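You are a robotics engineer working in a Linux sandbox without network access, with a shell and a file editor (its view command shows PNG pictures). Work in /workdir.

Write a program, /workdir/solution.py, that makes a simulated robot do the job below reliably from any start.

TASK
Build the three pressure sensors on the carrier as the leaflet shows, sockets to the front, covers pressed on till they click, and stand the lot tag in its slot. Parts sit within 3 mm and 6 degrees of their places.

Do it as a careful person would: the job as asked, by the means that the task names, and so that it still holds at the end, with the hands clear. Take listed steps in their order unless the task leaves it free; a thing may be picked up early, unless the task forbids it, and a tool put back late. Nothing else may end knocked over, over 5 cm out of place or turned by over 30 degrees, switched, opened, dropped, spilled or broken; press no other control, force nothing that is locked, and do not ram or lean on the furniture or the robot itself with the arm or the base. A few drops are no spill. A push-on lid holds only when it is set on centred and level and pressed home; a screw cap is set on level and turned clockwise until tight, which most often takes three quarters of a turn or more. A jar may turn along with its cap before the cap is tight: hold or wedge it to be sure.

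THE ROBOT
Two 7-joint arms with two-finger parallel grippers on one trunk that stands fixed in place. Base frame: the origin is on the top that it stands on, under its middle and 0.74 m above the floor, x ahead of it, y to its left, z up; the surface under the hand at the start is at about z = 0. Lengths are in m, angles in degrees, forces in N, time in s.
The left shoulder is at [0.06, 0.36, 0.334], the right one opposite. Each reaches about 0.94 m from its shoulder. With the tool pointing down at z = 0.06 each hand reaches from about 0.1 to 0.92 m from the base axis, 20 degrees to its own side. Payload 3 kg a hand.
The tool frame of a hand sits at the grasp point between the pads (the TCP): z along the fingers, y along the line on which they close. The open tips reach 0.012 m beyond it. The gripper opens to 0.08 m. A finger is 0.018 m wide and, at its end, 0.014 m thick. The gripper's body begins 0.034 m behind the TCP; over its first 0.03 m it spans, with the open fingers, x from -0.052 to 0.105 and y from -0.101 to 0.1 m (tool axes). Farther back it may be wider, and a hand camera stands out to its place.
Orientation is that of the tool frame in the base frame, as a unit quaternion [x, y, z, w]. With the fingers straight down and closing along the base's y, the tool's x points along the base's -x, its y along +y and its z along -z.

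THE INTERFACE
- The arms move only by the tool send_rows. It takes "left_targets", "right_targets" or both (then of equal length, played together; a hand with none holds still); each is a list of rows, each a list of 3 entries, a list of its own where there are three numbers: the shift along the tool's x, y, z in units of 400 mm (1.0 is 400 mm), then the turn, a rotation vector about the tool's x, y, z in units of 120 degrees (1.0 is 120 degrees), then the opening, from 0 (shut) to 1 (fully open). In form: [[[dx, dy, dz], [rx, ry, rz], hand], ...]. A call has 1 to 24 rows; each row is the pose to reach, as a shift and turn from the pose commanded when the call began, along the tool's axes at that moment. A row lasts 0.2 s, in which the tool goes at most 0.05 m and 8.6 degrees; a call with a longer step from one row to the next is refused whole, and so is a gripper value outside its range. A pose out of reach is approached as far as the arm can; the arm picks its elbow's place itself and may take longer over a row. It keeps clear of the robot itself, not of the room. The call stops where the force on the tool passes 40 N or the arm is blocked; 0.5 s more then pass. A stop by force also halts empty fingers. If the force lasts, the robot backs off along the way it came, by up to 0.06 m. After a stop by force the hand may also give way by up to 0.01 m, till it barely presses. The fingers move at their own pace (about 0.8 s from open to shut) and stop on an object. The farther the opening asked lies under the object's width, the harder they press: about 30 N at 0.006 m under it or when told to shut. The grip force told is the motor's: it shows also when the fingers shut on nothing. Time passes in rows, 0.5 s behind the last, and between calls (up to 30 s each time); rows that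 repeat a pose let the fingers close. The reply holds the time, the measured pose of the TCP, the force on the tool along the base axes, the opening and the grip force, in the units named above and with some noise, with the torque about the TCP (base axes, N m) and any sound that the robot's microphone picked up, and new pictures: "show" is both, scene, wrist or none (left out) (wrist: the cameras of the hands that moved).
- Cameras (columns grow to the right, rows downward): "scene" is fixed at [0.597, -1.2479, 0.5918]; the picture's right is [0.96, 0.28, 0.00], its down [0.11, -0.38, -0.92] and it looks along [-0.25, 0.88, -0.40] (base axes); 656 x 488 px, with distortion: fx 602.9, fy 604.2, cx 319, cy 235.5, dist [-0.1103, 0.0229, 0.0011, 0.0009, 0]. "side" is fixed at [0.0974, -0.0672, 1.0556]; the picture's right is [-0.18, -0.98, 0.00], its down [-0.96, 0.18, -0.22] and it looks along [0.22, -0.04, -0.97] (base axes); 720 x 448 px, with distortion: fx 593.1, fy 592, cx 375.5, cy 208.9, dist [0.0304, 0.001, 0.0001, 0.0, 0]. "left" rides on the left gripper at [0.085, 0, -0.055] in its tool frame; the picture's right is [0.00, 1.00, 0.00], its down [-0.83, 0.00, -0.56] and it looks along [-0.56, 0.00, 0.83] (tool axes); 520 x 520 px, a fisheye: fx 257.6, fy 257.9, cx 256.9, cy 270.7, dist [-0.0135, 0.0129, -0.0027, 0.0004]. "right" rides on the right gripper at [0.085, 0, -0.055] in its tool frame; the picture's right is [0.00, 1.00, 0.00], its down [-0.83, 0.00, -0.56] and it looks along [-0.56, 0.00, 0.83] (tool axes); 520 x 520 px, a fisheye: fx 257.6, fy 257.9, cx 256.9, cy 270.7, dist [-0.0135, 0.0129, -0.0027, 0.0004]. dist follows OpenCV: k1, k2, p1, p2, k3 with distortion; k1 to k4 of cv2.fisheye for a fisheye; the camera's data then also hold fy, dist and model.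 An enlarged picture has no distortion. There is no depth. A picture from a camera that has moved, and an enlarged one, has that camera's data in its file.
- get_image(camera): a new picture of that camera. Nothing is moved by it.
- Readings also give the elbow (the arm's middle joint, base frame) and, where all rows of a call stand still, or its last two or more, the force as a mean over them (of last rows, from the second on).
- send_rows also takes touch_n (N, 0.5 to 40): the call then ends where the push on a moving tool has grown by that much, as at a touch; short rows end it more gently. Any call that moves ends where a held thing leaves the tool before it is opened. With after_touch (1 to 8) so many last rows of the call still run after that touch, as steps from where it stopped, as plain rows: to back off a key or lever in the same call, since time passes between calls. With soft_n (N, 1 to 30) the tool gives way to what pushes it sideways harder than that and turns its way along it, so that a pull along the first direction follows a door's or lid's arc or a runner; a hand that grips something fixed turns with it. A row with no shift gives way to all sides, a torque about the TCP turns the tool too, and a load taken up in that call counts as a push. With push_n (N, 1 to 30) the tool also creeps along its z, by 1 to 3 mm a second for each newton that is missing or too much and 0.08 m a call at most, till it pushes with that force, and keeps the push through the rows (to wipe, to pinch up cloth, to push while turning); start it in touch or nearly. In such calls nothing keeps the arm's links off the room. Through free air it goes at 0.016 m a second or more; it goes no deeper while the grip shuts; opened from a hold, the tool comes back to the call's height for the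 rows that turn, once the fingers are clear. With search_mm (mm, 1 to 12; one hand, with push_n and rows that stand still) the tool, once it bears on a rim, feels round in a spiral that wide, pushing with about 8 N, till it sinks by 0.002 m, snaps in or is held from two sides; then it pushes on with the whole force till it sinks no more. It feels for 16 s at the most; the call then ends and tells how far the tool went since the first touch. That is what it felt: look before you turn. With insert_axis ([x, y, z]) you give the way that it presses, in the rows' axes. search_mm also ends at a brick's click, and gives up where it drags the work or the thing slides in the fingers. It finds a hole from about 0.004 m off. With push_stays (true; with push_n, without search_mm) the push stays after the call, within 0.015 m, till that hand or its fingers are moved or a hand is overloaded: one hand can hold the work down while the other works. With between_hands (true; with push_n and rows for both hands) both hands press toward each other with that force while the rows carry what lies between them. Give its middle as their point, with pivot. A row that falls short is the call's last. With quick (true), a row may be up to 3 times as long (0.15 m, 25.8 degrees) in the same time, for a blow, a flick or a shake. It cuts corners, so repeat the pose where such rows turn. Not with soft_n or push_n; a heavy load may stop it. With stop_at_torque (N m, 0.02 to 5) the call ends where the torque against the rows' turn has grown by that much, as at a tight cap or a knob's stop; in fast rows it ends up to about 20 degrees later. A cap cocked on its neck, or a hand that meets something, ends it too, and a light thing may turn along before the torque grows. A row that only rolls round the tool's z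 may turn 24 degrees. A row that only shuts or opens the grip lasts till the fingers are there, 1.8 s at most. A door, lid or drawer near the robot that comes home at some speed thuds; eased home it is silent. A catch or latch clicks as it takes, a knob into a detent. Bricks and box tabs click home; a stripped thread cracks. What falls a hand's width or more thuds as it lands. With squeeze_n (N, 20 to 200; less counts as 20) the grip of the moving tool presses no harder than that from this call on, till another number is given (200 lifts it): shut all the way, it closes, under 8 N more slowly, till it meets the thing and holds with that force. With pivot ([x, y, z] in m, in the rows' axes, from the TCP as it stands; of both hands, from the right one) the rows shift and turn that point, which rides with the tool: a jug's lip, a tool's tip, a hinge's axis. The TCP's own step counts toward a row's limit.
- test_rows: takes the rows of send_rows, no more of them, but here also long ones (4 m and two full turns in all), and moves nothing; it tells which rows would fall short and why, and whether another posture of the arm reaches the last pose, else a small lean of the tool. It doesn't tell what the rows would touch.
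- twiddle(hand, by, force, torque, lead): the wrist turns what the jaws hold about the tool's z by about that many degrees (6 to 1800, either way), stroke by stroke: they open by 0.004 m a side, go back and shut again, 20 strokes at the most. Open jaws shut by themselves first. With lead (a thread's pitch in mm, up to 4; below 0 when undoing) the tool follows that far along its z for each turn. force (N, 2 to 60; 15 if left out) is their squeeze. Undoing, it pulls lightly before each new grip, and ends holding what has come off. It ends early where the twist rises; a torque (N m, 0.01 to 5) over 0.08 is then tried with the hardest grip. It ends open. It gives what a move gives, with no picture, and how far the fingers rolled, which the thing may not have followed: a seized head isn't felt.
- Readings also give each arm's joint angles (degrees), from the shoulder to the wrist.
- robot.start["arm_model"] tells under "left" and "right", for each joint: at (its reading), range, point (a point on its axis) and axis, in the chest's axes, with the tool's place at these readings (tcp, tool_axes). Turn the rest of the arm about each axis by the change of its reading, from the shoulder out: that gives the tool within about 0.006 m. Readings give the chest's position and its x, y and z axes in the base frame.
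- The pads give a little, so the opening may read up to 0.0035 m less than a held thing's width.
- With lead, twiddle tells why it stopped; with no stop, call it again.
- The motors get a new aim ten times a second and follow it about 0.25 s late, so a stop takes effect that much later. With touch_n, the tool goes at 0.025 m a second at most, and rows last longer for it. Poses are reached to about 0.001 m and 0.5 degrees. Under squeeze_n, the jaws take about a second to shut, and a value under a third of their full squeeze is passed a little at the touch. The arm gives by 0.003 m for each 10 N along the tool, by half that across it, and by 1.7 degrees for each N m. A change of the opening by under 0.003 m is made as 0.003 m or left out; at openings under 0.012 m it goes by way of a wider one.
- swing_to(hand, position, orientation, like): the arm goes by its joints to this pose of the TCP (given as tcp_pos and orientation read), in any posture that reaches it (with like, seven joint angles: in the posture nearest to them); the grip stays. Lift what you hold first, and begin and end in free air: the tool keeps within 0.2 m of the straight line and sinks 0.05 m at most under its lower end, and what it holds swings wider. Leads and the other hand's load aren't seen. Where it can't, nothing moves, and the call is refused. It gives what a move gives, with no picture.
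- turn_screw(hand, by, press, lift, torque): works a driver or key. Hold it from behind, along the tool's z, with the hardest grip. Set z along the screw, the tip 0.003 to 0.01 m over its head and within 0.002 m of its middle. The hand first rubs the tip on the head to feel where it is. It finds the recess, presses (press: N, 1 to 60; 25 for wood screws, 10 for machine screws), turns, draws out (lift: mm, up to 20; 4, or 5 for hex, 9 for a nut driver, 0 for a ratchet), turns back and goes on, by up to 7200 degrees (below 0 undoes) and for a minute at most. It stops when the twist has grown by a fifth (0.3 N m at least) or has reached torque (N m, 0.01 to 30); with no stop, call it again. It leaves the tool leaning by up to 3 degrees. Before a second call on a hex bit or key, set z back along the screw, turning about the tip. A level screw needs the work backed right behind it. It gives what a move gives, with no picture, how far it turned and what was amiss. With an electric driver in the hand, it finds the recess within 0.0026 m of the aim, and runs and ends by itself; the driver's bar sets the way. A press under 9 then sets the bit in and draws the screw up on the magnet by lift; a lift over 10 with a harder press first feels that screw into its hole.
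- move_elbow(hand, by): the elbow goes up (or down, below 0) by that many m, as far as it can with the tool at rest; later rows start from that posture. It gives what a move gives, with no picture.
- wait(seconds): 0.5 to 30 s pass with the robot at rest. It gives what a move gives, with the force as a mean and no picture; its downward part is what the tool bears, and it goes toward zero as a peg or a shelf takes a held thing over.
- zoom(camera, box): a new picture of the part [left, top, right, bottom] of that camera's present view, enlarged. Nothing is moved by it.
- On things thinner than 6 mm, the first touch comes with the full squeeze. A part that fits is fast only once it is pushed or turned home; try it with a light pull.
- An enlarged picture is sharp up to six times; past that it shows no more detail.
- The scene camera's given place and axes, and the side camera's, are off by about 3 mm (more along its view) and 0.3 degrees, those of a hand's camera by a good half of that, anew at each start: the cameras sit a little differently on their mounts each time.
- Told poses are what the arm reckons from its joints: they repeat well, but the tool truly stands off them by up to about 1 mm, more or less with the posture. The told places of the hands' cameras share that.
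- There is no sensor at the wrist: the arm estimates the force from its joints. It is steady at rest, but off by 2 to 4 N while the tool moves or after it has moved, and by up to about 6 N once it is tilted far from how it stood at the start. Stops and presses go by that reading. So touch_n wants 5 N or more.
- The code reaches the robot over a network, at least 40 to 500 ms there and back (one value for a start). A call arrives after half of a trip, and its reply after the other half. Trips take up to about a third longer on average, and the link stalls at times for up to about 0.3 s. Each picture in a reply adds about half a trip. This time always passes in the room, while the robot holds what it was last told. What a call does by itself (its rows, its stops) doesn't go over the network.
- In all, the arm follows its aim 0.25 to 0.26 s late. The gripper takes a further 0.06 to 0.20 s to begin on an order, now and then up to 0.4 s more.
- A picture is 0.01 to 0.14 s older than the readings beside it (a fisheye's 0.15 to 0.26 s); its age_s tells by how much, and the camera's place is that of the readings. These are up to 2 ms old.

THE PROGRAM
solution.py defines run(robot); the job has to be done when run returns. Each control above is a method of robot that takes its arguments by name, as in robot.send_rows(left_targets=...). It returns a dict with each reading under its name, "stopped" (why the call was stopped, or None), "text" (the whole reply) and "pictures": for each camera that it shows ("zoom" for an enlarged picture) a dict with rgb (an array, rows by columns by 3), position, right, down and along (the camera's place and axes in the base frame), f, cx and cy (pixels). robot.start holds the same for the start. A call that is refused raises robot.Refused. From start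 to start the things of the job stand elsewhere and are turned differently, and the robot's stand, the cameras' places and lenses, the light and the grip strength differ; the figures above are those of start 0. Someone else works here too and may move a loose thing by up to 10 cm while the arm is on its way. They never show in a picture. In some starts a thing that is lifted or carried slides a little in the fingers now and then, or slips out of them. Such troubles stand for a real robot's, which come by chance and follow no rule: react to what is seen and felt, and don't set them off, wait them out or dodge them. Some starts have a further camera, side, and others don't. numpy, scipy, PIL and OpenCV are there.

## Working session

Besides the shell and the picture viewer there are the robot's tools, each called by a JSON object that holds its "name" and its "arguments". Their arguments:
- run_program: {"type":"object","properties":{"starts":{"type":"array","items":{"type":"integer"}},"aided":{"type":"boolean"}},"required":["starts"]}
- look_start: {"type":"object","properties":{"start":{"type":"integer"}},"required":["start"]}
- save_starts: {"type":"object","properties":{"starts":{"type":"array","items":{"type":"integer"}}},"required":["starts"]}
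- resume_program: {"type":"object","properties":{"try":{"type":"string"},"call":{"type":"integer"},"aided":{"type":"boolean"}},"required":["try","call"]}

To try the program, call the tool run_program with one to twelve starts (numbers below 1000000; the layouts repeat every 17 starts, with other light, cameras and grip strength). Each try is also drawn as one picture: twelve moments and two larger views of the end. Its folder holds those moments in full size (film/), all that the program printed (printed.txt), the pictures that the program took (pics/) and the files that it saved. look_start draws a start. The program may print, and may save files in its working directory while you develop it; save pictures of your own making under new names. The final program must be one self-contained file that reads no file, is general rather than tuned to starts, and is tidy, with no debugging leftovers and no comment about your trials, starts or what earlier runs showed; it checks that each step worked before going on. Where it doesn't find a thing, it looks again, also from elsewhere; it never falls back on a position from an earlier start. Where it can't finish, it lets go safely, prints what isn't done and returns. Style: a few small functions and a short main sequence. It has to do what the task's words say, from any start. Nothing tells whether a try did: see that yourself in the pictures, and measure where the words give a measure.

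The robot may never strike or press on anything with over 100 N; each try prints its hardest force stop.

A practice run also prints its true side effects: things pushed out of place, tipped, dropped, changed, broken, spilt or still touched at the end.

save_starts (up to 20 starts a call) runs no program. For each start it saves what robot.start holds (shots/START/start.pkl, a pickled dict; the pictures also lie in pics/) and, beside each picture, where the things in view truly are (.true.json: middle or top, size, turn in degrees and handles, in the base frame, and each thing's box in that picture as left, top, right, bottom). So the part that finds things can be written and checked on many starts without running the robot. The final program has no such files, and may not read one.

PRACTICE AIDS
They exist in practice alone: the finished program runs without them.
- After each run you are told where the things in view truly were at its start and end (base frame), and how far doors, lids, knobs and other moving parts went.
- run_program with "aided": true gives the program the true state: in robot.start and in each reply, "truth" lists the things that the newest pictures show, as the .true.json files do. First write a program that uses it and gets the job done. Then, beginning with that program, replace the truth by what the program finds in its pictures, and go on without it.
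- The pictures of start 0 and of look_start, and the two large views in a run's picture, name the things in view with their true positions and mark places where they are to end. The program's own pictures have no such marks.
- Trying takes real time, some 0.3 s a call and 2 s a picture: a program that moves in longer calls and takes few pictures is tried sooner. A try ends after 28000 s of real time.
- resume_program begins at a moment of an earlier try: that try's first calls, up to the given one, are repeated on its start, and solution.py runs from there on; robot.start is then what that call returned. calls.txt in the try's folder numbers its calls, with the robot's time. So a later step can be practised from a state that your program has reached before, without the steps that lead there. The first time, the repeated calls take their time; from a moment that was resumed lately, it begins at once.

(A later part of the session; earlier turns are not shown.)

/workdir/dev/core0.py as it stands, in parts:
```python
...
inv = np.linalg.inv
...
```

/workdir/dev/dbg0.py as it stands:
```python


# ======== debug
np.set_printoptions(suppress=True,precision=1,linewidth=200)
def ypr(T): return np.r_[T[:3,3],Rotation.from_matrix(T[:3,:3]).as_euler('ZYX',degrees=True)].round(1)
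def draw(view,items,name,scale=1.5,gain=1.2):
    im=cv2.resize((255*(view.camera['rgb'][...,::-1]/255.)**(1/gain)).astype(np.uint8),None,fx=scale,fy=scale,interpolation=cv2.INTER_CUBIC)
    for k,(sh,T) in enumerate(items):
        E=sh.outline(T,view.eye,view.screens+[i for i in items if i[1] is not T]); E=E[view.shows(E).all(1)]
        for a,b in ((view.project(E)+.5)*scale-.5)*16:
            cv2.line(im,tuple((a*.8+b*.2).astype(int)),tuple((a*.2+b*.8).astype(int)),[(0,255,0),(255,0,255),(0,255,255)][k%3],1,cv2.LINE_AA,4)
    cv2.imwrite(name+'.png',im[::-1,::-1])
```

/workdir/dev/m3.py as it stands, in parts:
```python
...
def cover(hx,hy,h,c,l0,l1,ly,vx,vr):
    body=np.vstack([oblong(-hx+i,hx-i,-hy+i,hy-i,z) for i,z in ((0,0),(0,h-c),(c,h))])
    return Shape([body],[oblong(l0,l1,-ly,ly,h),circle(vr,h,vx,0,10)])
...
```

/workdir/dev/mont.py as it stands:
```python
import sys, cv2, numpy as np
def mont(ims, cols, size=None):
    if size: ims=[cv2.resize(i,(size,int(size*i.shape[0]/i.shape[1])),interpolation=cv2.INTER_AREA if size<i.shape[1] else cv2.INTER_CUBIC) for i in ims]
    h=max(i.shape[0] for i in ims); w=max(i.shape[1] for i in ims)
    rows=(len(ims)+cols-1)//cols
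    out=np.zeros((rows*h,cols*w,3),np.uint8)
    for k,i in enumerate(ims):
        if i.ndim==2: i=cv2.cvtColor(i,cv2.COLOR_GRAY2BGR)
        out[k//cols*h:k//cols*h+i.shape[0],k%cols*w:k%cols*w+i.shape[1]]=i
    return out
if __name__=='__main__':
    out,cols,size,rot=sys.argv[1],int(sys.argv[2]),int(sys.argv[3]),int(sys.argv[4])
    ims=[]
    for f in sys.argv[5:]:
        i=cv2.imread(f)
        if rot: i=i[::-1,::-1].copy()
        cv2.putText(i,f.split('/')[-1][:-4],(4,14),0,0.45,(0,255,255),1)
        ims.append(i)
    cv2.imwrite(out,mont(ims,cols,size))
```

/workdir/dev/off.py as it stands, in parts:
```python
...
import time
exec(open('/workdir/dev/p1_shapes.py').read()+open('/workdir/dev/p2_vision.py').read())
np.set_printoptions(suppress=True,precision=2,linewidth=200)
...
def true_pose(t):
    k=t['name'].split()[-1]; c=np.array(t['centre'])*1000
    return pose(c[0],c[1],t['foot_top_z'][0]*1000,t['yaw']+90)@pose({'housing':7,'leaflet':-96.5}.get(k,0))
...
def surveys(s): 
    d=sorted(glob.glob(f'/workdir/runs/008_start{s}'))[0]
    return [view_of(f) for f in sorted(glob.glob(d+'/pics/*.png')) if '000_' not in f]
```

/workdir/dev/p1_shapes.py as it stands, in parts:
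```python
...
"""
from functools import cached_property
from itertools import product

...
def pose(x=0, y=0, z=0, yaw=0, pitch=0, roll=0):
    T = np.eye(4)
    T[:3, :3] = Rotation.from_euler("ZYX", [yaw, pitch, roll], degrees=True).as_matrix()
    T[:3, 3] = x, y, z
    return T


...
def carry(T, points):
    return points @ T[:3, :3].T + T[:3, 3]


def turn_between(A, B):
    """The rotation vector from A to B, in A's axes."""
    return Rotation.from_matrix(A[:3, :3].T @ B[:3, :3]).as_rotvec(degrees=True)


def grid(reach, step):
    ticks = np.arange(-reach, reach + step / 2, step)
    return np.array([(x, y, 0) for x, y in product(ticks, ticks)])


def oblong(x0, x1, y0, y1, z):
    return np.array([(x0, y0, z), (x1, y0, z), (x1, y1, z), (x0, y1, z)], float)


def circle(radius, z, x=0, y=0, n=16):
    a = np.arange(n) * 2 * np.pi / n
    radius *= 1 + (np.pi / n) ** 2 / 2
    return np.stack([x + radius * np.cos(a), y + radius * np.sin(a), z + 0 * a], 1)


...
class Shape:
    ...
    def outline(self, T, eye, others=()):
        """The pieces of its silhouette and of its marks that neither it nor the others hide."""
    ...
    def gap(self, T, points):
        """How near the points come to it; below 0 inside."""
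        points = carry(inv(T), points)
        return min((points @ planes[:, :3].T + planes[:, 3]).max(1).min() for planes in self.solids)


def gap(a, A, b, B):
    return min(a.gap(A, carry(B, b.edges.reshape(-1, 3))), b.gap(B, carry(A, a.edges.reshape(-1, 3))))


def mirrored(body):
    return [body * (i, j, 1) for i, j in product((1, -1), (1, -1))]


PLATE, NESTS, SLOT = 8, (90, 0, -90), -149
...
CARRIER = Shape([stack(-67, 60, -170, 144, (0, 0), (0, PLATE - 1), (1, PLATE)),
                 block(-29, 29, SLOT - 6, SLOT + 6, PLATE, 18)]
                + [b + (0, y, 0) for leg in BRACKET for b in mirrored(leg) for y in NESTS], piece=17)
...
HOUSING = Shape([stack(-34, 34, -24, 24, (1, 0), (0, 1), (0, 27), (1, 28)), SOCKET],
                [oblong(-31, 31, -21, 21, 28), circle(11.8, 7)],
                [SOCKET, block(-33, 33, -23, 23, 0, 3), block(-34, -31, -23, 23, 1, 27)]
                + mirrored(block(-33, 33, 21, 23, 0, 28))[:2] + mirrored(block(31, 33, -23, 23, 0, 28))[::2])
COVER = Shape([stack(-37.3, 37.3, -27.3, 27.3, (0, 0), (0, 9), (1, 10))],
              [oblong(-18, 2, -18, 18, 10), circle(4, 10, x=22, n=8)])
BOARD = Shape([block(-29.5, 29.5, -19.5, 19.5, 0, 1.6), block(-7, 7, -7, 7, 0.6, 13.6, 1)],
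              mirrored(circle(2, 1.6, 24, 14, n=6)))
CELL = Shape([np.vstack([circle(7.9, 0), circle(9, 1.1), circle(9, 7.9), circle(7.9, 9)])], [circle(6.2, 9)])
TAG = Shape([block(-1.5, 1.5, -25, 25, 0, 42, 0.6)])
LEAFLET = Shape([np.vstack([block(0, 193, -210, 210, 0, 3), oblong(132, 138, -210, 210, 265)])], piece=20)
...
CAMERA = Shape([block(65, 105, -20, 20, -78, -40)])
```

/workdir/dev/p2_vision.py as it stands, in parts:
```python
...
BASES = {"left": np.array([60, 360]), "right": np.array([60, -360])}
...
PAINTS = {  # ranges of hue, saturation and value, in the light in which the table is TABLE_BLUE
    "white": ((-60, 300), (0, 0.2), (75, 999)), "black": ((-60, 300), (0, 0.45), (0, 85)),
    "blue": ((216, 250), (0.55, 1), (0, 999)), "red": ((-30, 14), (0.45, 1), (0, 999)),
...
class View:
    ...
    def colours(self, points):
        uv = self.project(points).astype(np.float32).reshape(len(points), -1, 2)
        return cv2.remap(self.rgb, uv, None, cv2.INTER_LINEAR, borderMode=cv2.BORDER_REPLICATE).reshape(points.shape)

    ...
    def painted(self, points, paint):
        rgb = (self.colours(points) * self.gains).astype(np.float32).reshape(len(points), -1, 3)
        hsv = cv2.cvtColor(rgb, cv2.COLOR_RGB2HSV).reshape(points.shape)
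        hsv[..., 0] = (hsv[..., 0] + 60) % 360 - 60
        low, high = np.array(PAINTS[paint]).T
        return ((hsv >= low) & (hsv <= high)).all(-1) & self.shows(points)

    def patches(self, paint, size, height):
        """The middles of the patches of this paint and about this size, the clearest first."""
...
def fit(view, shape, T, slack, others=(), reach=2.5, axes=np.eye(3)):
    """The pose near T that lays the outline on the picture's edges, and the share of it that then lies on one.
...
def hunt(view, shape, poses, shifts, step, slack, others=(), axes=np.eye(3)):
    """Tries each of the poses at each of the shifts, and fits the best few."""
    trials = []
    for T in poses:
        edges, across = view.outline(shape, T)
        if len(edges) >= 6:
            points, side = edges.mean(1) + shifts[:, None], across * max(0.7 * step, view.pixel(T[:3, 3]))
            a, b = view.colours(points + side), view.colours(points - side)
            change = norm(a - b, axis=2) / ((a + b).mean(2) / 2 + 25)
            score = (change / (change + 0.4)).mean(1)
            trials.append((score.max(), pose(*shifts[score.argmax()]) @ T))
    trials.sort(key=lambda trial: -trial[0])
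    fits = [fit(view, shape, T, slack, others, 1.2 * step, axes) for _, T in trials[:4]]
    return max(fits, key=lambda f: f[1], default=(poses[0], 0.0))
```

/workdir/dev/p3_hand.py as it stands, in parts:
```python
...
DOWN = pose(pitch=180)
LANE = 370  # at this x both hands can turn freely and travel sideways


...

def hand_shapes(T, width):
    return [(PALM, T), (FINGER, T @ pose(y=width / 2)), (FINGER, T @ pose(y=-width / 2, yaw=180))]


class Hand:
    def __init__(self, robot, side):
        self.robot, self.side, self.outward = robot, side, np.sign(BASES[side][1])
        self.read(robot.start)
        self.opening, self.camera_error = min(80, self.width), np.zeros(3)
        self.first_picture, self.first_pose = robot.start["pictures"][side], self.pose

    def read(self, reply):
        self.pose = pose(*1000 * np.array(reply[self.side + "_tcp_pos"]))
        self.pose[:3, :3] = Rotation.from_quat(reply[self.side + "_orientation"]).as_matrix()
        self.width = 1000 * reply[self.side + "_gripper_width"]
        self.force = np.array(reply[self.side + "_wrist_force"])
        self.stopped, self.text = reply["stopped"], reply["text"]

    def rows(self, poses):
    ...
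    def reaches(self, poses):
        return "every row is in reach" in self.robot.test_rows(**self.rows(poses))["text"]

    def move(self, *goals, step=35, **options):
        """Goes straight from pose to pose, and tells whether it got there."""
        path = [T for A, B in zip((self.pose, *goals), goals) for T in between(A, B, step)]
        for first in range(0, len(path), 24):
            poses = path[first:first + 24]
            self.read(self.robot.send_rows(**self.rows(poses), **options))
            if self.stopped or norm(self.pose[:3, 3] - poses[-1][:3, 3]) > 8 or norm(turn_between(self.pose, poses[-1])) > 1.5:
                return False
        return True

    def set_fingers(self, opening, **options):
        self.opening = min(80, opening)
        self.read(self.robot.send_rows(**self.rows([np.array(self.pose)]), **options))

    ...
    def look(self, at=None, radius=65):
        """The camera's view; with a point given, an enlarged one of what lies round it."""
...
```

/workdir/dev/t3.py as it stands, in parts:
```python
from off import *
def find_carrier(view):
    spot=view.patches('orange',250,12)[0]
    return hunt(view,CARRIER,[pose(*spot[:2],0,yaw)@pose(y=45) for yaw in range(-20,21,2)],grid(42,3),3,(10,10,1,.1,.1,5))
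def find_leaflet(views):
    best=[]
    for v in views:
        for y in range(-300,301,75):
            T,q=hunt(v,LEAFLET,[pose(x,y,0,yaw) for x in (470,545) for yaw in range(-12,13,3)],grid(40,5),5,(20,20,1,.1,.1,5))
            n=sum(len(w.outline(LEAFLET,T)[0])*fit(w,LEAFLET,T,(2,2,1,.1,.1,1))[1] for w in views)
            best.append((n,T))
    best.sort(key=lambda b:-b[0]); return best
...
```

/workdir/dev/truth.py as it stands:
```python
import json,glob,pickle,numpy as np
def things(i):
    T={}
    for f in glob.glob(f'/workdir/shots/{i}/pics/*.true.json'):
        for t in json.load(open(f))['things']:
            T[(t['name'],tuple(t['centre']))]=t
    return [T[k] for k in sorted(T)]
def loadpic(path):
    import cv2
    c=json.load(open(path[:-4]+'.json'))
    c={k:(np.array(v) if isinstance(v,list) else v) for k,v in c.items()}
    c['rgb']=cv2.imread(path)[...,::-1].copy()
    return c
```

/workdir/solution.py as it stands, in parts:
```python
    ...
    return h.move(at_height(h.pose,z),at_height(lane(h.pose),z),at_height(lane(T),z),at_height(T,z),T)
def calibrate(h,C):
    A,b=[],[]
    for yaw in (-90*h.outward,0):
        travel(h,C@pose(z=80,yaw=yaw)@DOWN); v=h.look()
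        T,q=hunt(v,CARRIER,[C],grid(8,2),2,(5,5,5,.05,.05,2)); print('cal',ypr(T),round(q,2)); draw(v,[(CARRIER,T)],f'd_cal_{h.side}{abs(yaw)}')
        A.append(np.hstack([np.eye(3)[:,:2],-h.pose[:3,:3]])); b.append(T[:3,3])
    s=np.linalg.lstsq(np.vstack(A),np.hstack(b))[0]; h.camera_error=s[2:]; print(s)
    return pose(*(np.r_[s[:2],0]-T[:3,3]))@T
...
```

View /workdir/v/a.png

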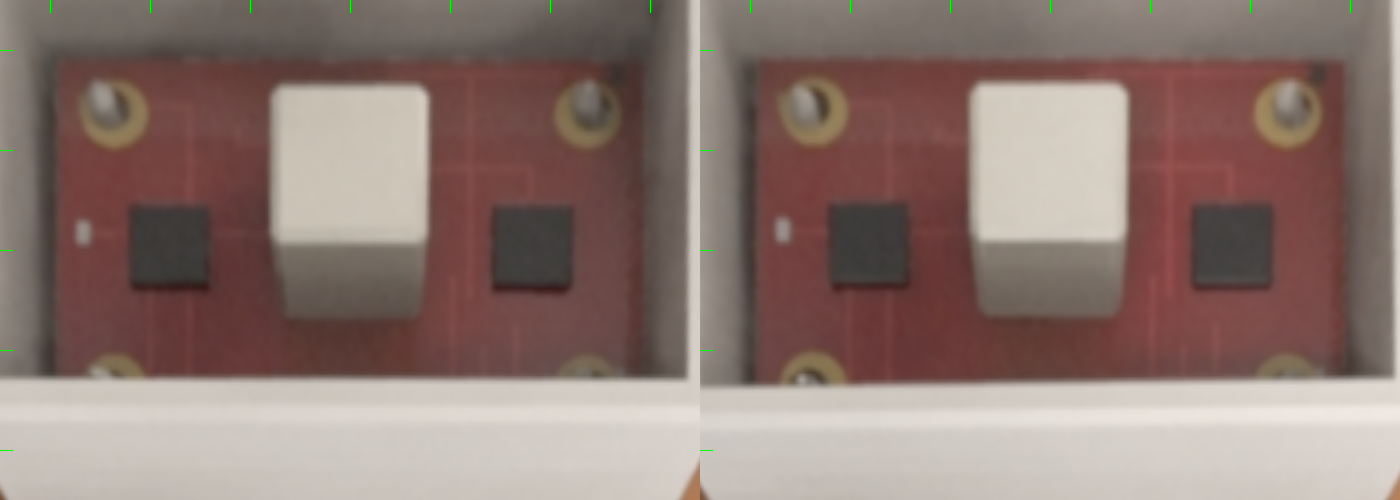

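```bash
cd /workdir; python3 - <<'E'
s=open('dev/p1_shapes.py').read()
s=s.replace("""              mirrored(circle(2, 1.6, 24, 14, n=6)))""","""              mirrored(circle(3.4, 1.6, 24, 14, n=8)) + mirrored(oblong(14, 22, -4, 4, 2.3))[::2])""")
s=s.replace("from functools import cached_property\n","from dataclasses import dataclass\nfrom functools import cached_property\n")
s=s.replace("radius *= 1 + (np.pi / n) ** 2 / 2","radius *= 1 + (np.pi / n) ** 2 / 3")
open('dev/p1_shapes.py','w').write(s)
s=open('dev/p3_hand.py').read()
s=s.replace('''        self.stopped, self.text = reply["stopped"], reply["text"]
''','''        self.stopped = reply["stopped"]
        self.clicked |= "snap" in reply["text"]
''').replace('''np.sign(BASES[side][1])
''','''np.sign(BASES[side][1])
        self.clicked, self.load = False, None
''')
s=s.replace('''def hand_shapes(''','''def raised(T, by):
    return pose(z=by) @ T


def hand_shapes(''')
s=s.replace('''    def set_fingers(''','''    def route(self, A, B):
        """The corners of a way that keeps off the arm's own foot and off the leaflet."""
        way = np.linspace(A[:2, 3], B[:2, 3], 20)
        if norm(way[-1] - way[0]) < 40 or (norm(way - BASES[self.side], axis=1).min() > 285 and way[:, 0].max() < LANE[1]):
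            return [B]
        return [pose(np.clip(T[0, 3], *LANE) - T[0, 3]) @ T for T in (A, B)] + [B]

    def travel(self, goal):
        if not self.move(*self.route(self.pose, goal)):
            raise Trouble(f"the {self.side} hand was stopped on its way")

    def set_fingers(''')
s=s.replace('''LANE = 370  # at this x both hands can turn freely and travel sideways
''','''LANE = 350, 400  # in this range of x both hands can turn freely and travel sideways


class Trouble(Exception):
    """A step that did not work."""
''')
open('dev/p3_hand.py','w').write(s)
E
cat > dev/p4_job.py <<'E'


# ---------------------------------------------------------------- the things and how they are handled

CARRY_HEIGHT = 56
FLAT = (10, 10, 8, 0.1, 0.1, 10)


def grip(tips, x=0, yaw=0, lean=0):
    """The tool's pose in a part's frame, with the finger tips this high above the part's foot."""
    return pose(x, 0, tips + 12 * np.cos(np.radians(lean)) + 9 * np.sin(np.radians(abs(lean))), yaw, lean) @ DOWN


@dataclass
class Kind:
    shape: Shape
    width: float = 0  # between the fingers
    entry: float = 0  # how high above its seat it may first touch something
    grips: tuple = ()  # those with which it can be set in, the best first
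    detours: tuple = ()  # those with which it can only be moved to a better place
    turns: tuple = (0,)  # those about z that leave it the same


@dataclass(eq=False)
class Thing:
    name: str
    kind: Kind
    paint: str = None
    hand: Hand = None
    host: "Thing" = None
    seat: np.ndarray = None  # in the host's frame
    pose: np.ndarray = None  # where it was last seen
    done: bool = False

    @property
    def shape(self):
        return self.kind.shape

    @property
    def goal(self):
        return self.host.pose @ self.seat


HOUSINGS = Kind(HOUSING, 48, 7, [grip(11), *(grip(10, 21, lean=lean) for lean in (15, 25, 35, 45))],
                [grip(10, -21, 180, lean) for lean in (0, 25, 35)])
CELLS = Kind(CELL, 18, 4, [grip(4.2, yaw=90)], [grip(1.5, lean=lean) for lean in (0, 20, 35, 45)],
             (0, -30, 30, -60, 60, -90, 90))
BOARDS = Kind(BOARD, 14, 15, [grip(4.5, yaw=90)],
              [grip(4.5, yaw=yaw, lean=lean) for lean in (0, 20, 35, 45) for yaw in (0, 90, -90, 180)])
COVERS = Kind(COVER, 54.6, 7, [grip(2), grip(2, -12), grip(2, -24), grip(2, -24, lean=-10),
                               *(grip(1.5, 15, lean=lean) for lean in (20, 35))])
TAGS = Kind(TAG, 50, 10, [grip(26, lean=lean) for lean in (0, 15)], (), (0, 180))


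def leaflet_plan(left, right):
    """The carrier, the leaflet, and then the parts in the order in which they are put in."""
    carrier = Thing("carrier", Kind(CARRIER), "orange")
    housings = [Thing(f"{paint} housing", HOUSINGS, paint, left, carrier, pose(0, y, PLATE))
                for paint, y in zip(("white", "black", "blue"), NESTS)]
    cells = [Thing(f"cell of the {h.name}", CELLS, "brass", right, h, pose(z=3)) for h in housings]
    boards = [Thing(f"{paint} board", BOARDS, paint, right, h, pose(z=13))
              for paint, h in zip(("red", "green", "yellow"), housings)]
    covers = [Thing(f"{h.paint} cover", COVERS, h.paint, left, h, pose(z=22.4)) for h in housings]
    tag = Thing("lot tag", TAGS, "yellow", right, carrier, pose(0, SLOT, PLATE, 90))
    return [carrier, Thing("leaflet", Kind(LEAFLET)), *housings, *cells, *boards, *covers, tag]


def around(things, *apart):
    return [(t.shape, t.pose) for t in things if t.pose is not None and t not in apart]


# ---------------------------------------------------------------- finding


def lookout(y):
    return pose(370, y, 250, pitch=10) @ DOWN


def park(hand):
    hand.travel(pose(350, 520 * hand.outward, 250) @ DOWN)


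def find_carrier(view):
    poses = [pose(*spot[:2], 0, yaw) @ pose(y=45) for spot in view.patches("orange", 250, 12)[:1] for yaw in range(-20, 21, 2)]
    return hunt(view, CARRIER, poses, grid(42, 3), 3, (10, 10, 1, 0.1, 0.1, 5))


def find_leaflet(views):
    trials = [hunt(view, LEAFLET, [pose(x, y, 0, yaw) for x in (470, 545) for yaw in range(-12, 13, 3)],
                   grid(40, 5), 5, (20, 20, 1, 0.1, 0.1, 5))[0] for view in views for y in range(-300, 301, 75)]
    return max(trials, key=lambda T: sum(len(view.outline(LEAFLET, T)[0]) * fit(view, LEAFLET, T, [1] * 6)[1] for view in views))


def likeness(view, part, T, quality):
    in_sight = len(view.outline(part.shape, T)[0]) / len(part.shape.outline(T, view.eye))
    return quality * min(1, view.painted(carry(T, part.shape.skin), part.paint).mean() / 0.4) * min(1, in_sight / 0.7)


def settle(view, part, T, carrier):
    """Moves the pose along the line of sight onto what the part stands on."""
    size = part.shape.size.max()
    if view.painted(circle(size / 2 + 8, 0, *T[:2, 3]), "table").mean() > 0.45:
        level = 0
    elif CARRIER.gap(carrier.pose, pose(z=-T[2, 3]) [None, :3, 3] + T[None, :3, 3]) < 0.5:
        level = PLATE
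    else:
        level = 6 if T[2, 3] < 9.5 or part.kind is not BOARDS else 13
    if abs(level - T[2, 3]) > 300 / size:
        return T
    sight = T[:3, 3] - view.eye
    return fit(view, part.shape, pose(*sight * (level - T[2, 3]) / sight[2]) @ T, (3, 3, 0.1, 0.1, 0.1, 3))[0]


def find(view, part, things):
    """The best place for the part in a wide view, and how like the part that looks."""
    shape, best = part.shape, (part.pose, 0.0)
    twins = [t.pose[:2, 3] for t in things if t is not part and t.pose is not None and (t.kind, t.paint) == (part.kind, part.paint)]
    heading = 0 if part.pose is None else np.degrees(np.arctan2(*part.pose[1::-1, 0]))
    trials = [] if part.pose is None else [[part.pose @ pose(yaw=yaw) for yaw in (-8, 0, 8)]]
    trials += [[pose(*spot[:2], 5, heading + yaw) for yaw in ([0] if part.kind is CELLS else range(-88, 89, 8))]
               for spot in view.patches(part.paint, np.median(shape.size), 5 + shape.middle[2])[:16]]
    for poses in trials:
        T, quality = hunt(view, shape, poses, grid(12, 2), 2, FLAT)
        if quality > best[1] and all(norm(T[:2, 3] - twin) > 17 for twin in twins):
            best = max(best, (T, likeness(view, part, T, quality)), key=lambda found: found[1])
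        if best[1] > 0.65 and part.pose is not None:
            break
    return (settle(view, part, best[0], things[0]), best[1]) if best[1] else best


def survey(things, left, right):
    """Looks over the whole table and notes where everything lies."""
    for hand in (left, right):
        hand.move(raised(hand.pose, max(0, 350 - hand.pose[2, 3])))
    views = []
    for hand, ys in ((right, [-370]), (left, [350, 0])):
        for y in ys:
            hand.travel(lookout(y))
            views.append(hand.look())
    things[0].pose, quality = find_carrier(views[-1])
    things[1].pose = find_leaflet(views)
    for part in things[2:]:
        T, sureness = max((find(view, part, things) for view in views[part.hand is left:][:2 + (part.hand is left)]), key=lambda found: found[1])
        part.pose = T if sureness > SURE else None
    park(right)


SURE = 0.42


def calibrate(hand, things):
    """Finds how far the camera is off its given place, by looking at the carrier from two sides."""
    carrier, rows, seen = things[0], [], []
    for yaw in (0, -90 * hand.outward):
        hand.travel(carrier.pose @ pose(z=80, yaw=yaw) @ DOWN)
        view = hand.look()
        T, quality = hunt(view, CARRIER, [carrier.pose], grid(8, 2), 2, (5, 5, 5, 0.05, 0.05, 2), around(things, carrier))
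        if quality < SURE:
            raise Trouble("the carrier is not where it was seen")
        rows.append(np.hstack([np.eye(3)[:, :2], -hand.pose[:3, :3]]))
        seen.append(T[:3, 3])
    solution = np.linalg.lstsq(np.vstack(rows), np.hstack(seen), rcond=None)[0]
    hand.camera_error = solution[2:]
    carrier.pose = pose(*np.append(solution[:2], 0) - T[:3, 3]) @ T


def locate(part, things):
    """Looks for the part from where the hand is, then from higher up and from elsewhere."""
    hand = part.hand
    last = [] if part.pose is None else [part.pose[1, 3]]
    for y in [None, *last, 180 * hand.outward, 400 * hand.outward, -100 * hand.outward]:
        if y is not None:
            hand.travel(lookout(y))
        view = hand.look()
        T, sureness = find(view, part, things)
        if sureness > SURE:
            part.pose = T
            return view
    raise Trouble("it is nowhere to be seen")


# ---------------------------------------------------------------- taking and setting


def is_free(tool, opening, part, things):
    hand = hand_shapes(tool, opening) + [(CAMERA, tool)]
    return (all(carry(T, shape.corners)[:, 2].min() > 0.5 for shape, T in hand)
            and all(gap(shape, T, other, place) > (8 if other is LEAFLET else 0.5)
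                    for other, place in around(things, part) for shape, T in hand))


def hover(T):
    return raised(T, CARRY_HEIGHT - T[2, 3])


def choose_grip(part, things):
    """A grip that is free and in reach, the part's pose that it refers to, and the opening for it."""
    hand, kind = part.hand, part.kind
    for G, turn, margin in product([*kind.grips, *kind.detours], kind.turns, (20, 7)):
        T, opening = part.pose @ pose(yaw=turn), min(80, kind.width + margin)
        if is_free(T @ G, opening, part, things) and hand.reaches(hand.route(hand.pose, hover(T) @ G) + [T @ G]):
            return G, T, opening
    raise Trouble("there is no way to grip it")


def take(part, things):
    """Picks the part up, and returns the grip and the view in which it was seen."""
    hand = part.hand
    if part.pose is None:
        locate(part, things)
    for _ in range(6):
        G, T, hand.opening = choose_grip(part, things)
        hand.travel(hover(T) @ G)
        part.pose = T
        view = locate(part, things)
        aim = hover(part.pose) @ G
        if norm(aim[:3, 3] - hand.pose[:3, 3]) < 12 and norm(turn_between(aim, hand.pose)) < 10:
            break
    else:
        raise Trouble("it does not stay in sight")
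    tool = part.pose @ G
    hand.move(aim, raised(tool, part.shape.size[2] + 6 - G[2, 3] + 15))
    hand.move(tool, step=4, touch_n=8)
    if hand.pose[2, 3] > tool[2, 3] + 2.5:
        raise Trouble("the fingers met something on their way down")
    hand.set_fingers(0)
    hand.load = inv(hand.pose) @ part.pose
    hand.load[1, 3] = 0
    hand.move(hover(part.pose) @ inv(part.pose) @ hand.pose)
    check_load(part)
    return G, view


def check_load(part):
    hand = part.hand
    if not -4 < hand.width - part.kind.width < 3:
        hand.load = None
        raise Trouble("it is not between the fingers")


def free_spot(view, part, things):
    """A pose on the bare table, near the hand, at which the part is easy to grip."""
    hand = part.hand
    spots = [pose(x, y) for x in range(270, 431, 20) for y in range(-600, 601, 20)]
    for T in sorted(spots, key=lambda T: norm(T[:2, 3] - hand.pose[:2, 3])):
        if (norm(T[:2, 3] - BASES[hand.side]) > 300 and view.painted(carry(T, grid(48, 6)), "table").mean() > 0.98
                and all(is_free(tool, 80, part, things) for tool in (T @ inv(hand.load), T @ part.kind.grips[0]))):
            return T
    raise Trouble("there is no room to set it down")


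def lower(part, goal):
    """Lowers the part onto the goal by touch, and returns how far above it that ends."""
    hand = part.hand
    tool = goal @ inv(hand.load)
    hand.move(hover(goal) @ inv(hand.load), raised(tool, part.kind.entry + 4))
    hand.move(raised(tool, -4), step=1.5, touch_n=8)
    return hand.pose[2, 3] - tool[2, 3]


def release(part):
    hand = part.hand
    part.pose, hand.load = hand.pose @ hand.load, None
    hand.set_fingers(part.kind.width + 7)
    hand.move(hover(part.pose) @ inv(part.pose) @ hand.pose)


def set_down(part, things):
    hand = part.hand
    hand.travel(hover(pose(370, hand.pose[1, 3])) @ pose(z=120) @ inv(hand.load))
    goal = free_spot(hand.look(), part, things)
    hand.travel(hover(goal) @ inv(hand.load))
    check_load(part)
    lower(part, goal)
    release(part)


def sight_host(view, part, things):
    host = part.host
    T, quality = fit(view, host.shape, host.pose, (3, 3, 1, 0.05, 0.05, 1), around(things, host))
    if quality < 0.35:
        raise Trouble(f"the {host.name} is not where it was")
    host.pose = T


def sight_load(view, part):
    """Measures how the part lies between the fingers."""
    hand = part.hand
    along_sight = (hand.pose @ pose(pitch=-50))[:3, :3]
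    slack = (3, 1, 0.1, 0.1, 1, 0.1) if part.kind is CELLS else (5, 1, 5, 0.5, 8, 0.5)
    T, quality = fit(view, part.shape, hand.pose @ hand.load, slack, axes=along_sight)
    if quality < 0.6:
        poses = [hand.pose @ pose(pitch=pitch) @ hand.load for pitch in range(-24, 25, 6)]
        shifts = grid(14, 2)[:, [0, 2, 1]] @ hand.pose[:3, :3].T
        T, quality = max((T, quality), hunt(view, part.shape, poses, shifts, 2, slack, axes=along_sight), key=lambda found: found[1])
    if quality < 0.35:
        raise Trouble("it can't be made out between the fingers")
    part.pose, hand.load = T, inv(hand.pose) @ T


def set_in(part, things):
    hand = part.hand
    hand.travel(hover(part.goal) @ inv(hand.load))
    for _ in range(3):
        view = hand.look(raised(part.goal, 20)[:3, 3])
        check_load(part)
        sight_load(view, part)
        sight_host(view, part, things)
        if lower(part, part.goal) < 2.5:
            break
        hand.move(hover(part.goal) @ inv(hand.load))
    else:
        lower(part, part.goal)
    release(part)


def is_seated(part, things):
    view = part.hand.look(carry(part.goal, part.shape.middle))
    sight_host(view, part, things)
    slack = (2, 2, 0.1, 2, 2, 0.1) if part.kind is CELLS else (2, 2, 2, 2, 2, 2)
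    part.pose, quality = fit(view, part.shape, part.goal, slack, around(things, part))
    return quality > SURE and norm(part.pose[:3, 3] - part.goal[:3, 3]) < 2.2 and norm(turn_between(part.goal, part.pose)) < 4


def press(cover):
    """Presses on the cover's middle with the shut fingers till it clicks."""
    hand, top = cover.hand, cover.goal @ grip(10)
    hand.travel(raised(top, 30))
    hand.set_fingers(0)
    hand.move(raised(top, 6))
    hand.move(raised(top, -3), step=1.5, touch_n=6)
    for _ in range(8):
        if hand.clicked or hand.force[2] > 33:
            break
        hand.move(raised(hand.pose, -2), step=1)
    hand.move(raised(top, 50))
    if not hand.clicked:
        raise Trouble("it did not click")


def mount(part, things):
    hand = part.hand
    for _ in range(6):
        try:
            hand.clicked = False
            G, view = take(part, things)
            if not any(G is direct for direct in part.kind.grips):
                set_down(part, things)
                continue
            set_in(part, things)
            if not is_seated(part, things):
                raise Trouble("it is not in its seat")
            if part.kind is COVERS:
                press(part)
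            part.done = True
            return
        except Trouble as trouble:
            print(f"{part.name}: {trouble}")
            if hand.load is not None:
                set_down(part, things)
            hand.move(raised(hand.pose, max(0, 80 - hand.pose[2, 3])))
    raise Trouble(f"the {part.name} could not be put in")


def run(robot):
    left, right = Hand(robot, "left"), Hand(robot, "right")
    things = leaflet_plan(left, right)
    try:
        survey(things, left, right)
        for hand in (left, right):
            calibrate(hand, things)
            park(hand)
        for hand, parts in groupby(things[2:], key=lambda part: part.hand):
            for part in parts:
                mount(part, things)
            park(hand)
    except (Trouble, robot.Refused) as trouble:
        print(trouble)
        print("Not done:", ", ".join(part.name for part in things[2:] if not part.done))
E
sed -i 's/from itertools import product/from itertools import groupby, product/' dev/p1_shapes.py
sed -i 's/^@dataclass$/@dataclass(eq=False)/' dev/p4_job.py
python3 - <<'E'
s=open('/workdir/dev/p2_vision.py').read()
s=s.replace("default=(poses[0], 0.0))","default=(np.eye(4), 0.0))")
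open('/workdir/dev/p2_vision.py','w').write(s)
E
cat > dev/dbg1.py <<'E'


# ======== debug wrappers
import time as _time
_log=open('log.txt','w'); _n=[0]; _things=[]; _truth={}; _t=[0]
def _say(*a): print(f'{_t[0]:.0f}s c{_n[0]}',*a,file=_log,flush=True)
class _Robot:
    def __init__(s,r): s.r=r; s.start=r.start; s.Refused=r.Refused; s.note(r.start)
    def note(s,r):
        for t in r.get('truth') or []: _truth[t['name'],len([1 for u in r['truth'][:r['truth'].index(t)] if u['name']==t['name']])]=t
        s.truth=r.get('truth') or getattr(s,'truth',[])
    def __getattr__(s,k):
        def f(**kw):
            r=getattr(s.r,k)(**kw); _n[0]+=1; _t[0]=r.get('time',_t[0]); s.note(r)
            h=[l for l in r['text'].split('\n') if l.startswith('heard')]
            if h: _say('   ',k,h)
            if r.get('stopped') and 'as much as was asked' not in r['stopped']: _say('   ',k,'STOP',r['stopped'][:200])
            if k=='send_rows':
                extra=[l for l in r['text'].split('\n') if not l.startswith(('left','right','chest','time','heard','stopped'))]
                if extra: _say('    extra',extra)
            return r
        return f
def _true(part,T):
    k=part.name.split()[0] if part.name.startswith('cell') else part.name.split()[-1]
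    c=[t for t in _rob[0].truth if t['name'].endswith(k) and (k in('cell','tag') or t['name'].startswith(part.paint))]
    if not c or T is None: return ''
    m=carry(T,part.shape.corners.min(0)/2+part.shape.corners.max(0)/2); t=min(c,key=lambda t:norm(np.array(t['centre'])*1000-m))
    return f"| est-true {(m-np.array(t['centre'])*1000).round(1)} yaw {t['yaw']+90} tilt {t['tilt']}"
_rob=[]; _q=[0]; _view=[None]
def _wrap(name,after):
    f=globals()[name]
    def g(*a,**k):
        try: r=f(*a,**k)
        except Trouble as e: _say('  !',name,e); after(None,*a); raise
        after(r,*a); return r
    globals()[name]=g
def _fitq(r,view,*a): _q[0]=round(float(r[1]),2); _view[0]=view
_wrap('fit',_fitq)
def _pic(view,items,tag): draw(view,items,f'd{_n[0]:03}_{tag}',1)
def _find(r,view,part,things):
    _say(' find',part.name,None if r[0] is None else ypr(r[0]),round(r[1],2),_true(part,r[0]))
    if r[1] and view.eye[2]<280: _pic(view,[(part.shape,r[0])],'find')
_wrap('find',_find)
_wrap('find_carrier',lambda r,v:_say('carrier',ypr(r[0]),round(r[1],2)))
_wrap('find_leaflet',lambda r,v:_say('leaflet',ypr(r)))
_wrap('calibrate',lambda r,h,t:_say('cal',h.side,h.camera_error,ypr(t[0].pose)))
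_wrap('choose_grip',lambda r,p,t:r and _say(' grip',p.name,ypr(r[0]@DOWN),'tool',ypr(r[1]@r[0]@DOWN),r[2]))
_wrap('take',lambda r,p,t:_say(' took',p.name,'w',round(p.hand.width,1),None if p.hand.load is None else ypr(DOWN@p.hand.load)))
def _load(r,view,p): _say(' load',ypr(DOWN@p.hand.load),_q[0],'w',round(p.hand.width,1),_true(p,p.pose))
_wrap('sight_load',_load)
def _host(r,view,p,t): _say(' host',ypr(p.host.pose),_q[0]); _pic(view,[(p.shape,p.pose),(p.host.shape,p.host.pose)],'host')
_wrap('sight_host',_host)
_wrap('lower',lambda r,p,g:_say(' lower',ypr(inv(g)@p.hand.pose@p.hand.load),'F',p.hand.force,bool(p.hand.stopped)))
def _seat(r,p,t): _say(' SEATED' if r else ' NOT SEATED',p.name,ypr(inv(p.goal)@p.pose),_q[0],_true(p,p.pose)); _pic(_view[0],[(p.shape,p.pose),(p.host.shape,p.host.pose)],'seat')
_wrap('is_seated',_seat)
_wrap('press',lambda r,p:_say(' press',p.hand.clicked))
_run=run
def run(robot):
    _rob.append(_Robot(robot)); t0=_time.time(); _run(_rob[0]); _say('cpu',round(_time.process_time()),'wall',round(_time.time()-t0))
E
cat > dev/build.sh <<'E'
#!/bin/bash
cd /workdir/dev
if [ "$1" = final ]; then cat p1_shapes.py p2_vision.py p3_hand.py p4_job.py > ../solution.py
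else cat p1_shapes.py p2_vision.py p3_hand.py p4_job.py dbg0.py dbg1.py $1 > ../solution.py; fi
cd /tmp && python3 -c "
import runpy; runpy.run_path('/workdir/solution.py')"
E
chmod +x dev/build.sh; dev/build.sh
cat > dev/t6.py <<'E'
from off import *
exec(open('/workdir/dev/p3_hand.py').read()+open('/workdir/dev/p4_job.py').read())
import truth
for s in range(17,26):
    V=surveys(s); V=[V[0],V[2],V[1]]; th=leaflet_plan('L','R'); t0=time.time()
    th[0].pose,q=find_carrier(V[-1]); out=[]
    for part in th[2:]:
        R=[find(v,part,th) for v in V]; T,q=max(R,key=lambda f:f[1]); part.pose=T
        k='cell' if 'cell' in part.name else part.name.split()[-1]
        c=[true_pose(t) for t in truth.things(s%17) if t['name'].endswith(k) and (k in('cell','tag') or t['name'].startswith(part.paint))]
        err=lambda T:min(norm(T[:3,3]-U[:3,3]) for U in c)
        false=max([q for T,q in R if q and err(T)>12],default=0)
        out.append(f'{q:.2f}/{false:.2f}/{err(T):.0f}')
    print(s,*out,round(time.time()-t0))
E
cd dev; python3 t6.py
```

```text
17 0.72/0.47/2 0.70/0.68/4 0.63/0.37/2 0.90/0.39/2 0.89/0.39/2 0.82/0.59/3 0.78/0.46/8 0.81/0.00/8 0.56/0.45/8 0.84/0.84/219 0.94/0.67/2 0.93/0.00/2 0.86/0.00/2 23
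18 0.83/0.39/2 0.70/0.70/139 0.73/0.01/2 0.90/0.32/1 0.87/0.32/1 0.76/0.61/1 0.86/0.76/1 0.86/0.00/9 0.65/0.11/11 0.94/0.94/209 0.94/0.47/2 0.92/0.00/3 0.70/0.70/73 24
19 0.91/0.50/3 0.91/0.91/86 0.75/0.00/2 0.71/0.42/3 0.69/0.62/2 0.62/0.62/63 0.81/0.00/7 0.81/0.00/8 0.76/0.05/11 0.78/0.59/2 0.97/0.00/3 0.94/0.00/2 0.62/0.61/5 25
20 0.85/0.52/0 0.73/0.47/1 0.78/0.01/1 0.88/0.41/1 0.82/0.41/2 0.71/0.41/3 0.75/0.71/8 0.77/0.00/8 0.68/0.05/1 0.73/0.62/2 0.98/0.50/1 0.94/0.00/4 0.72/0.45/5 24
21 0.79/0.38/1 0.79/0.73/1 0.79/0.00/1 0.79/0.29/3 0.68/0.67/2 0.67/0.67/92 0.78/0.78/13 0.79/0.00/1 0.73/0.22/3 0.66/0.45/3 0.98/0.49/3 0.90/0.57/2 0.72/0.66/6 24
22 0.75/0.42/1 0.65/0.65/134 0.74/0.36/0 0.82/0.40/2 0.69/0.60/2 0.69/0.60/2 0.76/0.47/8 0.77/0.00/8 0.57/0.43/8 0.70/0.70/18 0.94/0.59/0 0.87/0.53/0 0.77/0.00/3 24
23 0.74/0.47/1 0.58/0.43/5 0.70/0.00/2 0.82/0.58/1 0.78/0.58/1 0.58/0.58/69 0.77/0.00/0 0.85/0.00/7 0.57/0.19/10 0.58/0.46/1 0.90/0.48/1 0.87/0.00/1 0.93/0.60/0 24
24 0.87/0.48/2 0.79/0.79/126 0.87/0.01/2 0.85/0.36/3 0.76/0.36/4 0.74/0.36/3 0.89/0.00/3 0.89/0.00/2 0.71/0.00/9 0.96/0.96/224 0.96/0.46/2 0.84/0.45/2 0.77/0.60/8 24
25 0.76/0.49/4 0.67/0.49/9 0.62/0.00/4 0.87/0.43/2 0.83/0.43/3 0.79/0.61/2 0.82/0.00/7 0.81/0.00/7 0.59/0.12/11 0.87/0.87/239 0.87/0.42/6 0.85/0.00/6 0.71/0.71/79 23
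```

```bash
cd /workdir; python3 - <<'E'
s=open('dev/p4_job.py').read()
a=s.index('def likeness('); b=s.index('def survey(')
s=s[:a]+'''def level_under(view, part, T, carrier):
    """The height of what the part stands on: table, carrier, holder or the holder's rails."""
    if view.painted(circle(part.shape.size.max() / 2 + 8, 0, *T[:2, 3]), "table").mean() > 0.45:
        return 0
    if CARRIER.gap(carrier.pose, T[None, :3, 3] * (1, 1, 0)) < 1:
        return PLATE
    return 13 if part.kind is BOARDS else 6


def likeness(view, part, T, quality):
    in_sight = len(view.outline(part.shape, T)[0]) / len(part.shape.outline(T, view.eye))
    painted = view.painted(carry(T, part.shape.skin), part.paint).mean()
    return quality * min(1, painted / part.kind.painted) * min(1, in_sight / 0.7)


def find(view, part, things):
    """The best place for the part in a wide view, and how like the part that looks."""
    shape, best = part.shape, (part.pose, 0.0)
    taken = [t for t in things[2:] if t is not part and t.pose is not None and (t.kind is part.kind or not t.done)]
    heading = 0 if part.pose is None else np.degrees(np.arctan2(*part.pose[1::-1, 0]))
    spots = [spot for spot in view.patches(part.paint, np.median(shape.size), 5 + shape.middle[2])
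             if all(norm(spot - carry(t.pose, t.shape.middle)) > 20 for t in taken)]
    trials = [] if part.pose is None else [[part.pose @ pose(yaw=yaw) for yaw in (-8, 0, 8)]]
    trials += [[pose(*spot[:2], 5, heading + yaw) for yaw in ([0] if part.kind is CELLS else range(-88, 89, 8))]
               for spot in spots[:24 if part.kind is CELLS else 6]]
    for poses in trials:
        T, quality = hunt(view, shape, poses, grid(12, 2), 2, FLAT)
        if quality > best[1] and all(norm(T[:2, 3] - t.pose[:2, 3]) > 17 for t in taken):
            sight, sink = T[:3, 3] - view.eye, T[2, 3] - level_under(view, part, T, things[0])
            found = [fit(view, shape, pose(*-sight * sink / sight[2]) @ T, (3, 3, 0.1, 0.1, 0.1, 3)), (T, 0.7 * quality * (sink > 0))]
            best = max(best, *((T, likeness(view, part, T, quality)) for T, quality in found), key=lambda found: found[1])
        if best[1] > 0.65 and part.pose is not None:
            break
    return best


'''+s[b:]
s=s.replace('''    for part in things[2:]:
        T, sureness = max((find(view, part, things) for view in views[part.hand is left:][:2 + (part.hand is left)]), key=lambda found: found[1])
''','''    for part in sorted(things[2:], key=lambda part: -part.shape.size.max()):
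        T, sureness = max((find(view, part, things) for view in (views[part.hand is left], views[2])), key=lambda found: found[1])
''')
s=s.replace("    width: float = 0  #","    painted: float = 1  # the least share of it that shows its paint\n    width: float = 0  #")
s=s.replace("Kind(HOUSING, ","Kind(HOUSING, 0.65, ").replace("Kind(CELL, ","Kind(CELL, 0.4, ").replace("Kind(BOARD, ","Kind(BOARD, 0.45, ").replace("Kind(COVER, ","Kind(COVER, 0.85, ").replace("Kind(TAG, ","Kind(TAG, 0.4, ")
open('dev/p4_job.py','w').write(s)
s=open('dev/p2_vision.py').read()
s=s.replace('(0, 0.2), (75, 999))','(0, 0.2), (80, 999))')
open('dev/p2_vision.py','w').write(s)
s=open('dev/t6.py').read()
s=s.replace("for part in th[2:]:","for part in sorted(th[2:], key=lambda part: -part.shape.size.max()):").replace("for v in V];","for v in (V[part.hand=='L'],V[2])];")
open('dev/t6.py','w').write(s)
E
cd dev; echo "   wcov bcov blcov whous bhous blhous red green yellow tag cells"; python3 t6.py
```

```text
   wcov bcov blcov whous bhous blhous red green yellow tag cells
17 0.62/0.00/2 0.94/0.00/2 0.93/0.00/3 0.72/0.00/2 0.56/0.00/2 0.69/0.00/2 0.72/0.00/2 0.77/0.00/2 0.52/0.00/2 0.85/0.00/2 0.87/0.00/2 0.84/0.00/2 0.78/0.59/3 9
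18 0.74/0.74/209 0.47/0.47/267 0.88/0.00/2 0.81/0.00/2 0.38/0.38/590 0.70/0.00/2 0.83/0.00/1 0.82/0.00/2 0.61/0.00/2 0.63/0.00/2 0.85/0.00/1 0.82/0.00/1 0.77/0.61/1 10
19 0.77/0.00/2 0.97/0.00/3 0.93/0.00/3 0.90/0.46/3 0.82/0.00/3 0.75/0.00/2 0.75/0.00/1 0.76/0.00/1 0.74/0.00/3 0.58/0.00/5 0.70/0.00/3 0.69/0.62/2 0.62/0.62/63 9
20 0.73/0.00/2 0.98/0.00/1 0.94/0.00/4 0.80/0.00/0 0.67/0.00/4 0.80/0.00/1 0.68/0.00/2 0.69/0.00/1 0.69/0.00/1 0.71/0.00/5 0.87/0.00/1 0.81/0.00/2 0.71/0.00/3 9
21 0.66/0.00/3 0.98/0.00/3 0.87/0.47/2 0.75/0.38/2 0.77/0.00/1 0.78/0.00/1 0.75/0.00/3 0.77/0.00/1 0.69/0.00/3 0.63/0.00/6 0.79/0.00/3 0.68/0.66/2 0.66/0.66/92 9
22 0.56/0.51/2 0.94/0.00/0 0.85/0.40/0 0.76/0.00/1 0.62/0.00/1 0.74/0.05/0 0.67/0.31/2 0.72/0.00/2 0.53/0.00/2 0.73/0.00/3 0.81/0.00/2 0.70/0.53/2 0.66/0.53/2 8
23 0.54/0.00/1 0.90/0.00/1 0.87/0.00/1 0.70/0.00/1 0.52/0.00/1 0.68/0.00/2 0.74/0.20/0 0.75/0.00/0 0.58/0.00/2 0.89/0.00/0 0.80/0.57/1 0.71/0.57/1 0.57/0.57/69 8
24 0.82/0.82/224 0.46/0.46/297 0.82/0.43/2 0.84/0.39/2 0.41/0.41/625 0.86/0.00/2 0.89/0.00/3 0.88/0.00/2 0.64/0.00/1 0.77/0.00/8 0.79/0.00/3 0.74/0.00/3 0.74/0.00/4 9
25 0.62/0.00/5 0.84/0.00/5 0.85/0.00/6 0.76/0.00/4 0.50/0.40/4 0.62/0.00/4 0.71/0.00/2 0.72/0.00/3 0.58/0.00/6 0.56/0.00/2 0.85/0.00/2 0.81/0.00/3 0.72/0.60/2 8
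```

```bash
cd /workdir/dev; cat > t7.py <<'E'
from off import *
exec(open('/workdir/dev/p3_hand.py').read()+open('/workdir/dev/p4_job.py').read())
import truth
ims=[]
for s in (18,24,19,23):
    V=surveys(s); V=[V[0],V[2],V[1]]; th=leaflet_plan('L','R'); t0=time.time()
    th[0].pose,q=find_carrier(V[-1])
    for part in sorted(th[2:], key=lambda part: -part.shape.size.max()):
        R=[(*find(v,part,th),v) for v in (V[part.hand=='L'],V[2])]; T,q,v=max(R,key=lambda f:f[1]); part.pose=T
        if (s in (18,24) and part.name=='white cover') or (s in (19,23) and part.name=='cell of the blue housing'):
            print(s,part.name,ypr(T),q,np.median(v.colours(carry(T,part.shape.skin))*v.gains,0),v.gains); ims.append(draw(v,[(part.shape,T)],1.5))
cv2.imwrite('/workdir/v/a.png',mont(ims,2))
E
python3 t7.py
```

```text
18 white cover [375.79 246.15  -0.    33.26   0.01   0.  ] 0.7371486297949882 [80.21 81.06 86.71] [1.56 1.61 1.68]
24 white cover [377.77 310.17  -0.    -0.72   0.01  -0.01] 0.8236886148635886 [84.13 84.51 88.56] [1.58 1.58 1.68]
19 cell of the blue housing [ 255.52 -338.6     6.      1.27    0.     -0.  ] 0.6164170862693116 [191.33 163.    61.04] [1.45 1.5  1.61]
23 cell of the blue housing [ 266.88 -384.36    6.      0.36    0.     -0.  ] 0.5746285198780869 [195.62 171.98  65.16] [1.03 1.13 1.18]
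```

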